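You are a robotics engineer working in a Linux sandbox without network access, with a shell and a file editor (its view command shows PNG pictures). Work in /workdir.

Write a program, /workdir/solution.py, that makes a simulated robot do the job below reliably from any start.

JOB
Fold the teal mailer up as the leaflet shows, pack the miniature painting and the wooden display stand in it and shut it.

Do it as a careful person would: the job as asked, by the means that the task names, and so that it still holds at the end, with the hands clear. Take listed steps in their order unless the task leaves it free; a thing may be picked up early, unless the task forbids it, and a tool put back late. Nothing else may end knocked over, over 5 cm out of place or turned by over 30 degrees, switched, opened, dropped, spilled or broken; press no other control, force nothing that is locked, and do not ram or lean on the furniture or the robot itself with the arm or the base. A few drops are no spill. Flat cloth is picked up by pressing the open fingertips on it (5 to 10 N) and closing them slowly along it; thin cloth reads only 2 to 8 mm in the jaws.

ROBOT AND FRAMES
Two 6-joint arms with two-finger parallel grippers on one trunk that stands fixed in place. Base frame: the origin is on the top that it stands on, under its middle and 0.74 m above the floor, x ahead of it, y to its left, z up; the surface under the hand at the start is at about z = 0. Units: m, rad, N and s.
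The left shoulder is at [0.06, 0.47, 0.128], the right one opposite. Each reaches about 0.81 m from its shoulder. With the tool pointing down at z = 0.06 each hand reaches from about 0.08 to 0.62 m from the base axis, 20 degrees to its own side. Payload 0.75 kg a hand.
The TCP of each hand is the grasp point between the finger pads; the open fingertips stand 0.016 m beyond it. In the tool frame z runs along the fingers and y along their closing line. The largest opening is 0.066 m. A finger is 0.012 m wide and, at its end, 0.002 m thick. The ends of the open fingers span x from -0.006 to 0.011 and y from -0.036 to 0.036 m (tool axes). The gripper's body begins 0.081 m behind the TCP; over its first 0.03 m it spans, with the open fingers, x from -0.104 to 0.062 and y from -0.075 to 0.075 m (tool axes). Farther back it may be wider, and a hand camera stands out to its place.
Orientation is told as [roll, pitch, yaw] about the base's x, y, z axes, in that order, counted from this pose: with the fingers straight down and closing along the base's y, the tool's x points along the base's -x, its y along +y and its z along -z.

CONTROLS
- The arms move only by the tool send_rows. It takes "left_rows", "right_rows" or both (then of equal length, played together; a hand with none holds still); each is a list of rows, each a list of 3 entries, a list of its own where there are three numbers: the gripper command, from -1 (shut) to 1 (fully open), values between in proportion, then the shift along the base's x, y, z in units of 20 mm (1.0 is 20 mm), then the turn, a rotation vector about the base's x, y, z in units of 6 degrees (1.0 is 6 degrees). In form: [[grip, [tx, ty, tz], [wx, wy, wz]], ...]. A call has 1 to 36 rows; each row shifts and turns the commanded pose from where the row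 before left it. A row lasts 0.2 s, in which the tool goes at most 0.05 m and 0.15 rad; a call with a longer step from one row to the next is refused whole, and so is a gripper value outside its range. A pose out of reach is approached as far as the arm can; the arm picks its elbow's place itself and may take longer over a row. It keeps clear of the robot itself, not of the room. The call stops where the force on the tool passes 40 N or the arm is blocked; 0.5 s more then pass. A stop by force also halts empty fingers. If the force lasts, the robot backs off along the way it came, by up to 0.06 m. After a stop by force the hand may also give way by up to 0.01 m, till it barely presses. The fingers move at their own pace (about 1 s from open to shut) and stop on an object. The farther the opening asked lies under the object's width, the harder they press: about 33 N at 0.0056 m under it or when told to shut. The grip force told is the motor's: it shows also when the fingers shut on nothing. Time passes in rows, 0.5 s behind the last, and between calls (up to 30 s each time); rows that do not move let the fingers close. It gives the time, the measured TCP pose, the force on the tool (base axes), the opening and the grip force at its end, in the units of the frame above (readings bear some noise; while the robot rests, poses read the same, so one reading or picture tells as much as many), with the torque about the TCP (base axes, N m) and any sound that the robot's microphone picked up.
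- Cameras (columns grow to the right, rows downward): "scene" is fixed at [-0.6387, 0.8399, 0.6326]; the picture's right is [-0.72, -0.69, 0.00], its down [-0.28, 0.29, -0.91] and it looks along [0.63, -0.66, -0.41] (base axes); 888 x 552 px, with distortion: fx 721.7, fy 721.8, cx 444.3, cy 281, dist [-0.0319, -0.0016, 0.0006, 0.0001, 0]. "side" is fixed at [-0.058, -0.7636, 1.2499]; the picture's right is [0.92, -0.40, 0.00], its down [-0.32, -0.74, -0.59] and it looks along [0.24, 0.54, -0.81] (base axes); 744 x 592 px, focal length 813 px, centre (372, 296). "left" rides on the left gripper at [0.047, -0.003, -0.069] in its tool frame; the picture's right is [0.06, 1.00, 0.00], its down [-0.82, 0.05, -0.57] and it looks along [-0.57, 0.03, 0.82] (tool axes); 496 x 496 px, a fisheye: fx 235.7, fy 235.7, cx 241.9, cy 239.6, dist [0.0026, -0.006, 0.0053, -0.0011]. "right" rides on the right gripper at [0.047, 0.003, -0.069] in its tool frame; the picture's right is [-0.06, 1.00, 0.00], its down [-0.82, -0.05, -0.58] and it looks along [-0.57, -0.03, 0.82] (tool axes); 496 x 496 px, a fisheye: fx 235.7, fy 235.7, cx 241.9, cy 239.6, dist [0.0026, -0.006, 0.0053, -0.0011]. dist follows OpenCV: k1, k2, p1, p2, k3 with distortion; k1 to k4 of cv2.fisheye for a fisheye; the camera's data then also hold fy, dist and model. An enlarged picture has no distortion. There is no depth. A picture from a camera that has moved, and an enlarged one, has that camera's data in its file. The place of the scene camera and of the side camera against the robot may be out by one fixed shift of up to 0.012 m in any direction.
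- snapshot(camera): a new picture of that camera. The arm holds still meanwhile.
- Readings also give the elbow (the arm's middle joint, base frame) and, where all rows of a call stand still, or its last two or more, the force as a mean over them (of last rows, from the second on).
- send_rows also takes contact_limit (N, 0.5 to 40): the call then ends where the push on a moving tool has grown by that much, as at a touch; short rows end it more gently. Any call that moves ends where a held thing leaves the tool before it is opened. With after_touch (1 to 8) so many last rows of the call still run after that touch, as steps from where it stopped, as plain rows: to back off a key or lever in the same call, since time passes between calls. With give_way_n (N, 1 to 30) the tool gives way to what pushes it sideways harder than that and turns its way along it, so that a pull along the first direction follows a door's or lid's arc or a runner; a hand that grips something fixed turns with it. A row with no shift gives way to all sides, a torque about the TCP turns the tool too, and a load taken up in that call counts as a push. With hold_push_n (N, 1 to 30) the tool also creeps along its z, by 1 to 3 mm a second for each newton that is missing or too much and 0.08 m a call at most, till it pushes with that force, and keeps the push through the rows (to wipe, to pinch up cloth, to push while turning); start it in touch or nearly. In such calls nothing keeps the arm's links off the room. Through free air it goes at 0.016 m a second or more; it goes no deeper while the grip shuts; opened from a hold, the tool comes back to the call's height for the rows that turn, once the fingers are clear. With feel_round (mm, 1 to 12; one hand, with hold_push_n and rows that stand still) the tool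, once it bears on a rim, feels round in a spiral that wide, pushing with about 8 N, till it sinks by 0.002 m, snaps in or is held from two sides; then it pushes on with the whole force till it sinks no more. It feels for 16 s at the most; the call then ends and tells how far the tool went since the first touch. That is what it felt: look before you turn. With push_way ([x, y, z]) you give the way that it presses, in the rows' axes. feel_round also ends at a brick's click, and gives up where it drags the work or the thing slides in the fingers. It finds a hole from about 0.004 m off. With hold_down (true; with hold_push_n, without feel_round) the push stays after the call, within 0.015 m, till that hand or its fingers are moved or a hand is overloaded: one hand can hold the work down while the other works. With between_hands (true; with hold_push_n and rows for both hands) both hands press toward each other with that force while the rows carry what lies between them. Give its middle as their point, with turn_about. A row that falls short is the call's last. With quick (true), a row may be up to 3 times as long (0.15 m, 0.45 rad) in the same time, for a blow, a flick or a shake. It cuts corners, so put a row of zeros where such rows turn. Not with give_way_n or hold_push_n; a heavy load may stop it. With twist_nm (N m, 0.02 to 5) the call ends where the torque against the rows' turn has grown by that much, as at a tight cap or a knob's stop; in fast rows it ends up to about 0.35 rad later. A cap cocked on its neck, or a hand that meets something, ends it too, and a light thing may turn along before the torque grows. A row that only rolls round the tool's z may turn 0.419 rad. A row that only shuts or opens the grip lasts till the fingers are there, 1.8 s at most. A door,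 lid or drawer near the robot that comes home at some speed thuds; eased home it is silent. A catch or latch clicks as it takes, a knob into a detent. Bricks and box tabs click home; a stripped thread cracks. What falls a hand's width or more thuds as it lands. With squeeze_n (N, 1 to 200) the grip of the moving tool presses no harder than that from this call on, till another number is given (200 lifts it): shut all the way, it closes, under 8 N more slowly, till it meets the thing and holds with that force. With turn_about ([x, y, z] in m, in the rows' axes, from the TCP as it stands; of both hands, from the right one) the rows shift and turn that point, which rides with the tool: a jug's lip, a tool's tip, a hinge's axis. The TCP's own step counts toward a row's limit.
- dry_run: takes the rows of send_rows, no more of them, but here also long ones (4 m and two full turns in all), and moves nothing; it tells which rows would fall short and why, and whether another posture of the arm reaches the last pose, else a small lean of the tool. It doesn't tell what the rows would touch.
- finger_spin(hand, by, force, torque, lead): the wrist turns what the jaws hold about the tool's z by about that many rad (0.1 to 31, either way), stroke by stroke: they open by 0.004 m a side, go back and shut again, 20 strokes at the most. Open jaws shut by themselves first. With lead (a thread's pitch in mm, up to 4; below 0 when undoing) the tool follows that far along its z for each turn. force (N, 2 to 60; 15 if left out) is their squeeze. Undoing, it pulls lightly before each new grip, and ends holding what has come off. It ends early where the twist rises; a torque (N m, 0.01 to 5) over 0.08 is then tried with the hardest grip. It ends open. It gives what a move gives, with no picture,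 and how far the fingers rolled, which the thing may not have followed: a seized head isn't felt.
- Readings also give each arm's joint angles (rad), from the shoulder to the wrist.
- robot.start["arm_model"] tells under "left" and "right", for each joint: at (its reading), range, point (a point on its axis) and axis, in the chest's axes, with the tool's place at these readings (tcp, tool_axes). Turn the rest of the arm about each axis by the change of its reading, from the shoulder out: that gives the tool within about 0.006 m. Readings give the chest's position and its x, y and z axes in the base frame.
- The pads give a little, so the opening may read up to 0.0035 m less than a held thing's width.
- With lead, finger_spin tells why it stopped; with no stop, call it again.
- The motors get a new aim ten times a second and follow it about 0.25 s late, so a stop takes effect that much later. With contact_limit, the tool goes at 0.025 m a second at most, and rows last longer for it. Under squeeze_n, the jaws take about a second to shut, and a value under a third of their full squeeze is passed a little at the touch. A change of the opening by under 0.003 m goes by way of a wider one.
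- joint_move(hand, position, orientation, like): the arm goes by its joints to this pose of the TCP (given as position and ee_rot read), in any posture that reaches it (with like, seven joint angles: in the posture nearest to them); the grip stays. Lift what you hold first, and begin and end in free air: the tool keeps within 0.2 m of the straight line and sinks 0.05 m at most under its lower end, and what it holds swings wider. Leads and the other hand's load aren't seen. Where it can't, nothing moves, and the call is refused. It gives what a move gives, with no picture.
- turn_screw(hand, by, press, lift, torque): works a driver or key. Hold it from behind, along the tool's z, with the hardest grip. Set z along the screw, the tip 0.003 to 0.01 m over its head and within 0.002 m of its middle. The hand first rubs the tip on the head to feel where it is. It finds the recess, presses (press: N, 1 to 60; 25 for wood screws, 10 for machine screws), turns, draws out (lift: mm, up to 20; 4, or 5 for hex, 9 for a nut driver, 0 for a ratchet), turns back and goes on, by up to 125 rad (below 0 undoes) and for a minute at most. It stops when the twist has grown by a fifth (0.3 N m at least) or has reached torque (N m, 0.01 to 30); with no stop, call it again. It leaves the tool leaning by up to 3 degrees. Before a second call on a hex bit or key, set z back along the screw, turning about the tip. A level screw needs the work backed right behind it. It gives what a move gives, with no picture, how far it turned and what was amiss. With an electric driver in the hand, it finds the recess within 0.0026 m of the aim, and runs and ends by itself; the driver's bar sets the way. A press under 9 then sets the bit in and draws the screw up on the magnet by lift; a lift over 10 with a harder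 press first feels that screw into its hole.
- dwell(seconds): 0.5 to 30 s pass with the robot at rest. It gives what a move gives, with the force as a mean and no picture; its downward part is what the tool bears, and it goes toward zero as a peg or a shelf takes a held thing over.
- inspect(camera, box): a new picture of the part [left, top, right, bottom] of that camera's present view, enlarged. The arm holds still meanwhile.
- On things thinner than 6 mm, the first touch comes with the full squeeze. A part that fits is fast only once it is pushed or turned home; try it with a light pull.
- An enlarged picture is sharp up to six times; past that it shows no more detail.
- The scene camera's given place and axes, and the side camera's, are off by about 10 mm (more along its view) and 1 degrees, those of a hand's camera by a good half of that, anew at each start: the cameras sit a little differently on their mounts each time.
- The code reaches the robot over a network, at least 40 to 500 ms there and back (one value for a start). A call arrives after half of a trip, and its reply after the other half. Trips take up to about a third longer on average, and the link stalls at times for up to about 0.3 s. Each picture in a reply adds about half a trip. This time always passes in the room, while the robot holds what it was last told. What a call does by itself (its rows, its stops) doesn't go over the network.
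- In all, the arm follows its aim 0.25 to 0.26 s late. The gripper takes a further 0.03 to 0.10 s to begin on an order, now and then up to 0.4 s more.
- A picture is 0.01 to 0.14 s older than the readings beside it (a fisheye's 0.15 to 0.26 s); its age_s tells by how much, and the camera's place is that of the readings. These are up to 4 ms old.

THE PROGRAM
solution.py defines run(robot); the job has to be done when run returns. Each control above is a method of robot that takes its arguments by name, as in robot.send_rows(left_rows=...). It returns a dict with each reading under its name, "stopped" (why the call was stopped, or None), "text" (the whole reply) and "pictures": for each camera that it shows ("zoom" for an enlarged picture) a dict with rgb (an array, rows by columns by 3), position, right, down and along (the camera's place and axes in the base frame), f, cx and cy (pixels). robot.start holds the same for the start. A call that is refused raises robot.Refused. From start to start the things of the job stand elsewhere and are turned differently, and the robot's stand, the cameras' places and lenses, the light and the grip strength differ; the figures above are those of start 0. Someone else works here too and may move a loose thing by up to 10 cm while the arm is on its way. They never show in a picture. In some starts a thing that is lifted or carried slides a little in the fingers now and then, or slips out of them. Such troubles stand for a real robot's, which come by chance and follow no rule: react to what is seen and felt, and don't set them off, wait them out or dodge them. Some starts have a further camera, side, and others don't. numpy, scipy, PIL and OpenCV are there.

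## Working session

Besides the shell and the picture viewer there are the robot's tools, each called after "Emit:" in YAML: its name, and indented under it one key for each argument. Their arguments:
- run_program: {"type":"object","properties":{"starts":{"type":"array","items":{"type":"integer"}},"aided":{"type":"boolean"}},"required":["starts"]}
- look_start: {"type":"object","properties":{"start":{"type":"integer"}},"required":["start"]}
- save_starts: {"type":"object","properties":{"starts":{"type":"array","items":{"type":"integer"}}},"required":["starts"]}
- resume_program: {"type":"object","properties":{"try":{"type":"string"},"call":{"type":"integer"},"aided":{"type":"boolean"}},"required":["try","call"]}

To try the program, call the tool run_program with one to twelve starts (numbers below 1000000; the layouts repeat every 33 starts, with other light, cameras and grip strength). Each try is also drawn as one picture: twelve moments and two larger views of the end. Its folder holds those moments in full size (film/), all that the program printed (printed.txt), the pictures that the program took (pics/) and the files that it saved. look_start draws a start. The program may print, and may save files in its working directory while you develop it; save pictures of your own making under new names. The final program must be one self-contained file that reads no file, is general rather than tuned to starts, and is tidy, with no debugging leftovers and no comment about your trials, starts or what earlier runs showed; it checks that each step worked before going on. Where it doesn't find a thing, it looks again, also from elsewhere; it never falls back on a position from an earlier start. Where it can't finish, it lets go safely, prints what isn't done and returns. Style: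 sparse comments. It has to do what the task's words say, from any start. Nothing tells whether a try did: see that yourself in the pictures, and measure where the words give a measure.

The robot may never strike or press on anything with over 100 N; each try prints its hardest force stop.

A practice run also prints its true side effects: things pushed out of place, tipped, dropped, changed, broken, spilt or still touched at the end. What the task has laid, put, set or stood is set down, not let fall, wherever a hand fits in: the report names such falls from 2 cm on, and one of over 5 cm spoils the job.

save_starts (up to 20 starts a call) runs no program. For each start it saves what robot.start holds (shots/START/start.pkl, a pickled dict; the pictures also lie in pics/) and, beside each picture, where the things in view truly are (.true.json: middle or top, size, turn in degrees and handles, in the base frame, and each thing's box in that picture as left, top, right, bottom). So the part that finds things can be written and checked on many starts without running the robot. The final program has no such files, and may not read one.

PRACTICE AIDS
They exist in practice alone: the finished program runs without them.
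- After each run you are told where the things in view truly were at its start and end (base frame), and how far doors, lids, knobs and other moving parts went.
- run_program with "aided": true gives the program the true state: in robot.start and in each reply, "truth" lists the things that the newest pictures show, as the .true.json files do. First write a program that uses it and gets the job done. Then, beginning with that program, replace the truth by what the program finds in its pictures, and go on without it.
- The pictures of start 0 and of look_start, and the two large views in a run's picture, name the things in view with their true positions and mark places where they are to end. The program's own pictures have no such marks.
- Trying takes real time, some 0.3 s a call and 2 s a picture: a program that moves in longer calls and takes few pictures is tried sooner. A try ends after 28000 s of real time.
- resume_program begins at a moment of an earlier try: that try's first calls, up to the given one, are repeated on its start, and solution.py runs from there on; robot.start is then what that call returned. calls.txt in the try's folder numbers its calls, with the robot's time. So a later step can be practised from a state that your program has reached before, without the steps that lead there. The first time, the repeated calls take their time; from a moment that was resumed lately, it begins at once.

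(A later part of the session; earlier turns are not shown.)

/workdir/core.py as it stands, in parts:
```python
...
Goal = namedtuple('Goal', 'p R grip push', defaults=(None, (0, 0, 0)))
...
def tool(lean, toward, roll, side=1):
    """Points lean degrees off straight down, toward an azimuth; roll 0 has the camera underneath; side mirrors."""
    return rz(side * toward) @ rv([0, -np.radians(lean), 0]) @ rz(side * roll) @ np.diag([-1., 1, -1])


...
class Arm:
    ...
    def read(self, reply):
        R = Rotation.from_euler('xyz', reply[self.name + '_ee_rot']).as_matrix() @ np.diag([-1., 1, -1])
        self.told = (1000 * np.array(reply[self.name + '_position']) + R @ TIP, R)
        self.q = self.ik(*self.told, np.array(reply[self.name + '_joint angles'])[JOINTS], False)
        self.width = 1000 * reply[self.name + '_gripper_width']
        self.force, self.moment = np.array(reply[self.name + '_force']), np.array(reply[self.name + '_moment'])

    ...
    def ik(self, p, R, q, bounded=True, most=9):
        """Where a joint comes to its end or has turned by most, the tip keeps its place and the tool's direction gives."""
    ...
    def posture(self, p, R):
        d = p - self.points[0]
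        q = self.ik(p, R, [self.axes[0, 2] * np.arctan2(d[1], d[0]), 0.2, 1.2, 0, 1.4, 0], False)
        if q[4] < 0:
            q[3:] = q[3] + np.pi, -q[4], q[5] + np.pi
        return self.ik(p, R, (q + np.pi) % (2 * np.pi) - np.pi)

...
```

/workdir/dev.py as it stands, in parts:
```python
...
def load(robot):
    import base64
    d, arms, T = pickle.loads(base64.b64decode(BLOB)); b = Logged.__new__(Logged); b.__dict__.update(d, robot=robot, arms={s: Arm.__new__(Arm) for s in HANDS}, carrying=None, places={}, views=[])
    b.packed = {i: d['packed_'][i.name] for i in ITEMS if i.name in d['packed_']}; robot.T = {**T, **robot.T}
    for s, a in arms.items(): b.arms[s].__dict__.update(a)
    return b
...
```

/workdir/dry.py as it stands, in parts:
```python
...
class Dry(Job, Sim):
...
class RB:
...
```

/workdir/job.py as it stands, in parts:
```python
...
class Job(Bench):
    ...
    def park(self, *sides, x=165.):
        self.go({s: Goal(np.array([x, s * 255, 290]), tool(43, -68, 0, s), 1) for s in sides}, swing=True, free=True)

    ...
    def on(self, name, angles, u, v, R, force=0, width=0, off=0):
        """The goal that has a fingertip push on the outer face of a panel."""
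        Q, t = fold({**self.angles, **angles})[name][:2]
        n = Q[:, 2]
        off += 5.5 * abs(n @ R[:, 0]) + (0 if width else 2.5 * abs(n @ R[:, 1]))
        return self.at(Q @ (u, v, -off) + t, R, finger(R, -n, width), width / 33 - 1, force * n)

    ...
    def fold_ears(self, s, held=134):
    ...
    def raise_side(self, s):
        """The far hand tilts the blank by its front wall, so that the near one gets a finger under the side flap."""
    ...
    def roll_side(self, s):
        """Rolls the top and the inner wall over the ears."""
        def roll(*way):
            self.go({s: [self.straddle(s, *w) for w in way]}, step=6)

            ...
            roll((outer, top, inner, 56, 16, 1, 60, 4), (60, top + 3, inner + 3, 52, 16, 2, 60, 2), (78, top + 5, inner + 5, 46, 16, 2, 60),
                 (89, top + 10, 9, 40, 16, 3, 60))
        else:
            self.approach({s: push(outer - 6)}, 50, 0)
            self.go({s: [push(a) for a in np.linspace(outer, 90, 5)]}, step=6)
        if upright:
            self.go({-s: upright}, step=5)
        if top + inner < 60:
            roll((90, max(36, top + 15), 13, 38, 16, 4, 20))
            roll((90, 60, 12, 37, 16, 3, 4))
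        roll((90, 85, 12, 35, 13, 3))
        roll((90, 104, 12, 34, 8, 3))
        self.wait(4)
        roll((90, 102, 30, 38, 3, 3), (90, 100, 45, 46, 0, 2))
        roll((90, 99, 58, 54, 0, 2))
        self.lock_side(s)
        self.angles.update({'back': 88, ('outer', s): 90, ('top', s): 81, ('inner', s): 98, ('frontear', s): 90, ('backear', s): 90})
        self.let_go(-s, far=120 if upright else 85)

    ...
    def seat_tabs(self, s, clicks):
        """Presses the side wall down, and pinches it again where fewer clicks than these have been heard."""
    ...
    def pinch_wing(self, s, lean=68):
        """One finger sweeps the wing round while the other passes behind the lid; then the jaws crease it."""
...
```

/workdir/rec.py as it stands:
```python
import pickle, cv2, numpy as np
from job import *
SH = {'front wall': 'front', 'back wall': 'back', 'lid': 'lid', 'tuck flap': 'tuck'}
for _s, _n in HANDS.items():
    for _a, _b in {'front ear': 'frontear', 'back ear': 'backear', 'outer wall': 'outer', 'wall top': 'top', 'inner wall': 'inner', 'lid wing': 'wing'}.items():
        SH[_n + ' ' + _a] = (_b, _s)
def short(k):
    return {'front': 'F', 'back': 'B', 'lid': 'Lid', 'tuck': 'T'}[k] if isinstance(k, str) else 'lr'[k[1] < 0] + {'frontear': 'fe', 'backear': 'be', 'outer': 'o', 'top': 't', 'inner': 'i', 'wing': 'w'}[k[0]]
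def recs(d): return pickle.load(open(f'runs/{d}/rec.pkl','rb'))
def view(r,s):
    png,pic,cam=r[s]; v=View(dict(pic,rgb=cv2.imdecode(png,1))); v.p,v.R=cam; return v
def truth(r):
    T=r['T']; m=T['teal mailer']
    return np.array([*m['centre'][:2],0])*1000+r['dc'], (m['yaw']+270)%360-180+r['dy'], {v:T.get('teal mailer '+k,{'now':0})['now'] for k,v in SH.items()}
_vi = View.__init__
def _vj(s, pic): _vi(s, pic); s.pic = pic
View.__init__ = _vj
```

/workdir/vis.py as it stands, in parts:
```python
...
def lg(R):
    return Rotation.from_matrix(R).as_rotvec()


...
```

```bash
cd /workdir; grep -n -A44 'raise the left wall @271' runs/086_start241/log.txt | cut -c1-190; python3 r2.py 086_start241 347
```

```text
44:> raise the left wall @271    
45-> roll in the left wall @298 F=86 B=89 Lid=7 lfe=90 lbe=90 lo=90 lt=80 li=99 M=245,2,2,-8,t0  {li: 6} 
46-301 L[2 102 67] e[2 0 1] F[2 -4 18] w0.1 lt=92 li=88  heard: click, click
47-> seat @309 lt=93 li=86 M=245,4,2,-8,t0  {lt: -12, li: 12} 
48-> raise the right wall @324 F=87 B=86 rfe=83 rbe=89 ro=45 rt=1 ri=1 M=244,4,2,-8,t0  {lt: -12, li: 12, rbe: -8} 
49-336 R[3 -87 68] e[2 3 21] F[-6 -18 31] w41.9 F=85 lt=92 li=87 rfe=106 rbe=106 ro=91 rt=74 ri=9 M=247,2,2,-8,t0 
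50-338 R[4 -86 68] e[4 5 41] F[-2 0 5] w44.2 li=88 rfe=103 rbe=102 rt=78 ri=8 stopped in row 3 (right hand): the force on the tool passed its limit at 40
51-Backing off: a hand was stopped on its way.
52-> roll in the right wall @347 B=85 Lid=6 rfe=83 rbe=90 ro=51 rt=44 ri=1 M=248,26,2,-10,t0  {lt: -11, li: 11, rbe: -7, ro: 18, rt: -42} 
53-348 L[-74 98 98] e[1 1 3] F[1 0 1] w33.2 rbe=83 
54-349 L[-71 63 46] e[-1 1 -1] F[-2 2 0] w33.2  
55-350 L[-70 61 46] e[0 -1 0] F[-2 3 0] w2.6 M=250,25,2,-10,t0 
56-351 L[-69 61 46] e[-1 -1 0] F[-3 2 12] w2.6 F=86 rfe=84 ro=50 M=251,25,2,-10,t0 
57-352 L[-69 61 46] e[0 -1 0] F[-3 6 23] w2.6 F=87 rfe=85 
58-353 R[-2 -211 118] e[0 1 -1] F[1 0 1] w15.6  
59-354 R[ 0 -190 109] e[-1 -1 0] F[-1 -3 -1] w15.6  
60-355 R[ 2 -125 102] e[0 3 1] F[0 -4 0] w61.9 rfe=88 rbe=87 ro=72 rt=53 ri=2 
61-356 R[ 2 -105 88] e[0 1 -1] F[0 -3 1] w54.8 rbe=88 ro=77 rt=66 ri=5 
62-357 R[1 -92 75] e[0 1 0] F[0 -4 3] w47.2 rfe=89 ro=80 rt=76 ri=7 
63-358 R[1 -82 73] e[0 6 15] F[-2 -9 21] w45.1 rfe=90 rbe=90 ro=90 rt=75 ri=2 
64-359 R[2 -83 71] e[1 7 23] F[-4 -15 29] w41.3 rfe=92 rbe=91 rt=90 
65-360 dwell rfe=93 rbe=92 rt=91
66-361 R[2 -82 70] e[2 10 42] F[-1 3 6] w42.8 rfe=90 rbe=90 rt=82 stopped in row 4 (right hand): the force on the tool passed its limit at 43
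67-Backing off: a hand was stopped on its way.
68-362 L[-67 60 47] e[1 -1 1] F[-1 2 0] w25.1  
69-363 L[-69 118 131] e[2 -2 3] F[1 0 -2] w25.1  
70-364 R[2 -81 71] e[0 1 1] F[0 -2 0] w62.4 rfe=89 rbe=88 ro=82 rt=86 ri=5 
71-365 R[-21 -90 171] e[1 2 5] F[0 1 -3] w62.7 rfe=85 rt=52 ri=1 M=251,29,2,-11,t0 
72-> roll in the right wall @370   {lt: -11, li: 11, rfe: -4, rbe: -6, ro: -17, rt: -43, ri: 10} 
73-384 R[1 -81 69] e[1 11 41] F[-2 -4 7] w38.4 rfe=93 rbe=92 ro=90 rt=90 ri=2 M=253,30,2,-11,t0 stopped in row 4 (right hand): the force on the tool passed its limit at 40
74-Backing off: a hand was stopped on its way.
75-> roll in the right wall @393 B=86 rfe=85 rbe=89 ro=84 rt=55 ri=1 M=254,39,2,-12,t0  {lt: -11, li: 10, rbe: -5, ro: -31, rt: -16, ri: 18} 
76-> slide_box @403 rbe=84 ro=51 M=250,12,2,-4,t0  {lt: -11, li: 10, rt: -15, ri: 19} 
77-417 R[4 -80 68] e[4 12 41] F[-1 3 5] w37.1 rfe=90 rbe=90 ro=90 rt=93 ri=0 M=252,13,2,-4,t0 stopped in row 4 (right hand): the force on the tool passed its limit at 40
78-Backing off: a hand was stopped on its way.
79-> roll in the right wall @426 B=88 rfe=85 rbe=89 ro=83 rt=57 ri=1 M=252,20,2,-5,t0  {lt: -11, li: 10, ro: -32, rt: -17, ri: 20} 
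80-438 R[-3 -78 68] e[-3 14 40] F[1 3 5] w39.6 rfe=90 rbe=90 ro=90 rt=99 ri=3 M=254,22,2,-4,t0 stopped in row 4 (right hand): the force on the tool passed its limit at 40
81-Backing off: a hand was stopped on its way.
82-> roll in the right wall @447 B=87 rfe=85 rbe=89 ro=82 rt=62 ri=2 M=254,26,2,-5,t0  {lt: -11, li: 10, rbe: -4, ro: -32, rt: -18, ri: 21} 
83-459 R[3 -86 52] e[3 5 25] F[0 3 0] w54.6 F=90 rfe=89 ro=84 rt=82 ri=31 rw=1 M=258,28,2,-4,t0 stopped in row 4 (right hand): the force on the tool passed its limit at 44
84-Backing off: a hand was stopped on its way.
85-> roll in the right wall @468 B=91 Lid=5 lt=91 rfe=88 ro=58 rt=68 ri=23 rw=0 M=257,35,2,-4,t0  {lt: -10, li: 10, rfe: -4, rbe: -5, rt: -10, ri: 12} 
86-    Job.achieve(b, what, *a, **k); b.what = 'seat'; b.count = 0
87-    ~~~~~~~~~~~^^^^^^^^^^^^^^^^^^
88-  File "solution.py", line 1346, in achieve
roll in the right wall 347 [232, 262] [np.float64(0.77), np.float64(0.81)]
```

```bash
cd /workdir; python3 - <<'P'
def edit(f, pairs):
    s=open(f).read()
    for a,b in pairs:
        assert s.count(a)==1,(a,s.count(a))
        s=s.replace(a,b)
    open(f,'w').write(s)
edit('job.py',[
("""            roll((90, max(36, top + 15), 13, 38, 16, 4, 20))
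            roll((90, 60, 12, 37, 16, 3, 4))
""","""            roll((90, max(36, top + 15), 13, 37, 20, 4, 20))
            roll((90, max(52, top + 20), 12, 31, 26, 3, 20), (90, max(68, top + 25), 12, 35, 22, 3, 3))
"""),
])
P
cat sim.py | head -60; python3 - <<'P'
import pickle,glob,numpy as np,sys
sys.path.insert(0,'/workdir')
O=[]
for d in glob.glob('/workdir/runs/08[1346]_*'):
    f=sorted(glob.glob(d+'/s2[45].pkl'))
    if f:
        a=pickle.load(open(f[0],'rb'))[1]
        O+=[np.degrees(a[s]['offset']) for s in (1,-1)]
O=np.array(O); np.set_printoptions(precision=1,suppress=True); print(len(O),O.mean(0),O.std(0),O.min(0),O.max(0))
P
```

```text
from core import *
import pickle, itertools
from scipy.spatial import ConvexHull
np.set_printoptions(precision=1, suppress=True, linewidth=200)
def inside(poly, pts):
    a = np.asarray(poly, float); b = np.roll(a, -1, 0); x, y = pts[:, :1], pts[:, 1:2]
    cross = (a[:, 1] > y) != (b[:, 1] > y)
    at = a[:, 0] + (y - a[:, 1]) * (b[:, 0] - a[:, 0]) / (b[:, 1] - a[:, 1] + 1e-12)
    return (cross & (x < at)).sum(1) % 2 == 1
START = pickle.load(open('shots/23/start.pkl', 'rb'))
class R0: start = START
def box(x, y, z): return np.array(list(itertools.product(x, y, z)), float)
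def parts(w):
    P = {}
    for s in (1, -1):
        def ring(d): return [(x, s * y, 15.5 - d) for x in (-1.5 - d * .364, 9.5 + d * .25) for y in (w / 2 + d * .087, min(w / 2 + 2.5 + d * .445, w / 2 + 40))]
        P['tip%+d' % s] = np.array(ring(0) + ring(22)); P['fin%+d' % s] = np.array(ring(22) + ring(84) + ring(96))
    P['rail'] = box((-41, 29), (-76, 76), (-81, -104)); P['fish'] = box((29, 64), (-20, 20), (-70, -100))
    P['dummy'] = box((-65, -120), (-23, 23), (-90, -138)); P['brk'] = box((-30, -70), (-15, 15), (-104, -130))
    P['wrist'] = box((-33, 33), (-35, 35), (-104, -215))
    return {k: v - TIP for k, v in P.items()}
_c = {}
def shape(w):
    w = round(w / 3) * 3
    if w not in _c:
        P = parts(w); pts = []
        for v in P.values():
            pts += [a + (b - a) * s for a, b in itertools.combinations(v, 2) for s in np.linspace(0, 1, 2 + int(np.linalg.norm(a - b) / 14))]
        _c[w] = (P, {k: ConvexHull(v).equations for k, v in P.items()}, np.unique(np.round(np.array(pts) / 4) * 4, axis=0))
    return _c[w]
GRID = {}
for n, P in PANELS.items():
    o = np.array(P[3], float); g = np.array([(x, y) for x in np.arange(o[:, 0].min(), o[:, 0].max(), 9) for y in np.arange(o[:, 1].min() + .1, o[:, 1].max(), 9)])
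    e = np.concatenate([np.linspace(a, b, 2 + int(np.linalg.norm(a - b) / 4)) for a, b in zip(o, np.roll(o, -1, 0))])
    g = np.r_[g[inside(o, g)], e]; GRID[n] = np.c_[g, np.full(len(g), 1.5)]
POLE = np.array([(50 * cs(a), 50 * sn(a), z) for a in range(0, 360, 20) for z in range(0, 90, 12)] + [(48 - .36 * z + 25 * cs(a), 25 * sn(a), z) for a in range(0, 360, 30) for z in range(85, 500, 12)])
SHOULDER = np.array([(60 + 72 * cs(a), q * 470 + 72 * sn(a), z) for q in (1, -1) for a in range(0, 360, 20) for z in range(0, 200, 14)])
LEAF = np.array([(425 + .4 * z, y, z) for y in range(-500, -60, 15) for z in range(0, 270, 15)])
WALL = np.array([(650, y, z) for y in range(-200, 700, 20) for z in range(0, 420, 20)])
class Sim(Bench):
    def __init__(s, x=240, y=0, yaw=0):
        Bench.__init__(s, R0); s.centre, s.yaw = np.array([x, y, 0.]), yaw
    def dist(s, g, w, X, skip=()):
        P, E, _ = shape(w); x = (X - g[0]) @ g[1]
        return min(((x @ e[:, :3].T + e[:, 3]).max(1).min(), k) for k, e in E.items() if k[:3] not in skip)
    def cloud(s, side, g, w):
        a = s.arms[side]; pv = getattr(s, 'prev', None)
        q = a.ik(g[0], g[1], pv[side], False) if pv and side in pv else a.posture(g[0], g[1]); P = a.links(q)[2]
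        if pv is not None: pv[side] = q
        arm = np.r_[np.linspace(P[1], P[2], 12), np.linspace(P[2], P[4], 14)]
        m = min((q - a.range[:, 0]).min(), (a.range[:, 1] - q).min(), q[2] - .3, q[4] - .05) if np.linalg.norm(a.fk(q)[0] - g[0]) < 1 else -1
        return shape(w)[2] @ g[1].T + g[0], arm, m, q
    def check(s, hands, angles, touch={}):
        """hands: side -> (goal, width); touch: side -> {panel: parts that may touch}. Returns {what: clearance}."""
        placed = fold(angles); M = rz(s.yaw); out = {}
        X = {n: (GRID[n] @ placed[n][0].T + placed[n][1]) @ M.T + s.centre for n in PANELS}
        C = {side: s.cloud(side, g, w) for side, (g, w) in hands.items()}
        for side, (g, w) in hands.items():
            h = HANDS[side][0].upper(); pts, arm, m, q = C[side]; out[h + ' joint'] = (m - .05) * 70
            z, k = min(((v @ g[1].T + g[0])[:, 2].min(), k) for k, v in shape(w)[0].items() if k[:3] != 'tip'); out[f'{h} {k} table'] = z + (8 if k[:3] == 'fin' else -3)
88 [-0.1 -0.1  0.2  0.3 -0.2 -0.3] [0.9 0.4 0.4 2.3 1.7 1.8] [-2.6 -1.  -0.5 -6.9 -4.7 -3.9] [2.2 0.9 1.  4.3 3.8 5.4]
```

```bash
cd /workdir; nproc; cat > d26.py <<'P'
# Monte Carlo of reach troubles over box poses and joint offsets
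from dry import *
import traceback, collections
from multiprocessing import Pool
class D(Dry):
    checking = False
    def move(s, ways, **k):
        r = Dry.move(s, ways, **k)
        for h, w in ways.items():
            g = Goal(*(w[-1] if isinstance(w, list) else w)); p, R = s.arms[h].goal
            f = sys._getframe(1)
            while f.f_code.co_name in ('go', 'park', 'approach', 'leave', 'hold', 'let_go', 'press', 'steer', 'roll', 'turn'): f = f.f_back
            e = np.degrees(np.linalg.norm(lg(R @ g.R.T)))
            if e > 9: s.out.append((f'{f.f_code.co_name}:{f.f_lineno}:{h} gives', e))
        return r
def one(seed):
    rg = np.random.default_rng(seed)
    pose = (rg.uniform(222, 262), rg.uniform(-4, 60), rg.uniform(-13, 7))
    b = D(*pose); b.robot = RB(); b.out = []
    for a in b.arms.values(): a.offset = np.radians(rg.normal(size=6) * [.9, .4, .4, 2.3, 1.7, 1.8])
    b.park(1, -1); A = b.angles = {'back': 32, ('wing', 1): 25}
    steps = [(b.raise_front_wall, {'front': 22, 'back': 30}), (b.fold_back_wall, {'back': 70}), (b.fold_front_wall, {'front': 88, ('frontear', 1): -21, ('frontear', -1): -21}),
        (lambda: b.fold_ears(1), {'front': 79, 'back': 63, ('frontear', 1): 78, ('backear', 1): 78}), (lambda: b.fold_ears(-1), {'back': 63, ('frontear', -1): 78, ('backear', -1): 78}),
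        (lambda: b.raise_side(1), {('outer', 1): 45}), (lambda: b.roll_side(1), {('outer', 1): 90}), (lambda: b.seat_tabs(1, 9), {}), (lambda: b.raise_side(-1), {('outer', -1): 45}), (lambda: b.roll_side(-1), {'back': 89}), (lambda: b.seat_tabs(-1, 9), {}),
        (b.bend_wings, {}), (b.bend_tuck, {'tuck': 55}), (lambda: b.pinch_wing(-1), {}), (lambda: b.pinch_wing(1), {}), (b.shut_lid, {'lid': 80}), (b.press_lid, {})]
    for f, a in steps:
        try: f()
        except Stuck as e:
            fr = [x for x in traceback.extract_tb(e.__traceback__) if 'job.py' in x.filename and x.name not in ('go', 'approach', 'leave', 'let_go', 'press')]
            b.out.append((f'{fr[0].name}:{fr[0].lineno} STUCK {str(e)[4:9]}', 0))
        A.update(a); b.park(1, -1)
    return pose, b.out
if __name__ == '__main__':
    R = collections.defaultdict(list); N = int(sys.argv[1])
    with Pool(4) as P:
        for pose, out in P.map(one, range(N)):
            for k in {k for k, _ in out}: R[k].append((*pose, max(e for kk, e in out if kk == k)))
    for k, v in sorted(R.items()):
        v = np.array(v); print(k, len(v), v.mean(0).round(), v.min(0).round(), v.max(0).round())
P
export OMP_NUM_THREADS=1; time python3 d26.py 100
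```

```text
2
fold_ears:209 STUCK right 8 [245.  32. -10.   0.] [222.  -4. -12.   0.] [260.  50.  -6.   0.]
fold_ears:209:-1 gives 20 [242.  31. -11.  15.] [222.  -3. -13.  13.] [260.  60.  -8.  17.]
fold_ears:213:-1 gives 19 [242.  31. -11.  11.] [222.  -3. -13.   9.] [260.  60.  -8.  13.]
shut_lid:414:-1 gives 2 [256.  52.   3.   9.] [256.  51.   2.   9.] [257.  53.   3.   9.]
real	3m22.296s
user	6m24.868s
sys	0m1.010s
```

```bash
cd /workdir; cat > d27.py <<'P'
from dry import *
np.set_printoptions(precision=2)
for pose in [(247,3,-8),(240,30,-12),(240,14,-4),(240,40,4)]:
  for s in (-1,1):
    b=Dry(*pose); b.angles={'front':82,'back':63}; a=b.arms[s]
    for name,end,poses in ((('backear', s), 1, [(53, -103, 5), (54, -78, 20)]), (('frontear', s), -1, [(41, -90, 5), (40, -100, 5)])):
        out=[]
        for an in (-20,60,134):
            R = tool(*np.add(poses[0], np.subtract(poses[1], poses[0]) * max(an, 0) / 140), s)
            g=b.on(name,{name:an},end*102,s*155,R)
            q=a.ik(g.p,g.R,a.posture(g.p,g.R),False); out.append(q[2:])
        print(pose,name,*out)
print(a.limits)
P
python3 d27.py
```

```text
(247, 3, -8) ('backear', -1) [ 2.24  1.42  0.85 -2.25] [ 2.44  1.75  0.61 -2.12] [ 2.34  2.36  0.35 -2.24]
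(247, 3, -8) ('frontear', -1) [ 2.6   1.97  0.09 -1.99] [ 2.47  1.3   0.32 -1.59] [ 2.23  1.12  0.37 -1.43]
(247, 3, -8) ('backear', 1) [ 1.85  1.11  1.09 -2.12] [ 2.16  1.33  0.88 -2.  ] [ 2.17  1.66  0.59 -1.85]
(247, 3, -8) ('frontear', 1) [ 2.57  1.32  0.52 -1.87] [ 2.33  1.1   0.67 -1.8 ] [ 2.14  1.03  0.67 -1.68]
(240, 30, -12) ('backear', -1) [ 2.3   1.59  0.75 -2.28] [ 2.45  2.    0.49 -2.2 ] [ 2.29  2.8   0.27 -2.54]
(240, 30, -12) ('frontear', -1) [ 2.49 -1.97  0.06  2.12] [ 2.41  1.26  0.18 -1.38] [ 2.17  1.    0.28 -1.18]
(240, 30, -12) ('backear', 1) [ 1.82  1.05  1.17 -2.15] [ 2.15  1.24  0.98 -2.03] [ 2.2   1.57  0.68 -1.86]
(240, 30, -12) ('frontear', 1) [ 2.61  1.22  0.64 -1.95] [ 2.36  1.05  0.77 -1.9 ] [ 2.19  1.01  0.75 -1.78]
(240, 14, -4) ('backear', -1) [ 2.15  1.36  0.88 -2.2 ] [ 2.37  1.66  0.65 -2.08] [ 2.28  2.18  0.37 -2.11]
(240, 14, -4) ('frontear', -1) [ 2.58  1.71  0.17 -1.82] [ 2.42  1.26  0.39 -1.62] [ 2.19  1.09  0.43 -1.46]
(240, 14, -4) ('backear', 1) [ 2.    1.18  1.03 -2.18] [ 2.29  1.41  0.83 -2.05] [ 2.27  1.81  0.54 -1.94]
(240, 14, -4) ('frontear', 1) [ 2.64  1.41  0.42 -1.84] [ 2.42  1.16  0.6  -1.79] [ 2.22  1.08  0.6  -1.66]
(240, 40, 4) ('backear', -1) [ 1.9   1.22  0.97 -2.08] [ 2.17  1.46  0.75 -1.96] [ 2.12  1.81  0.45 -1.85]
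(240, 40, 4) ('frontear', -1) [ 2.48  1.43  0.34 -1.76] [ 2.28  1.15  0.53 -1.66] [ 2.05  1.02  0.57 -1.51]
(240, 40, 4) ('backear', 1) [ 2.24  1.28  0.96 -2.28] [ 2.48  1.56  0.76 -2.13] [ 2.43  2.09  0.47 -2.12]
(240, 40, 4) ('frontear', 1) [ 2.74  1.6   0.23 -1.79] [ 2.57  1.26  0.47 -1.73] [ 2.36  1.17  0.47 -1.63]
[[-2.98 -1.75  0.33 -2.98  0.14 -2.98]
 [ 2.98  1.15  3.04  2.98  2.13  2.98]]
```

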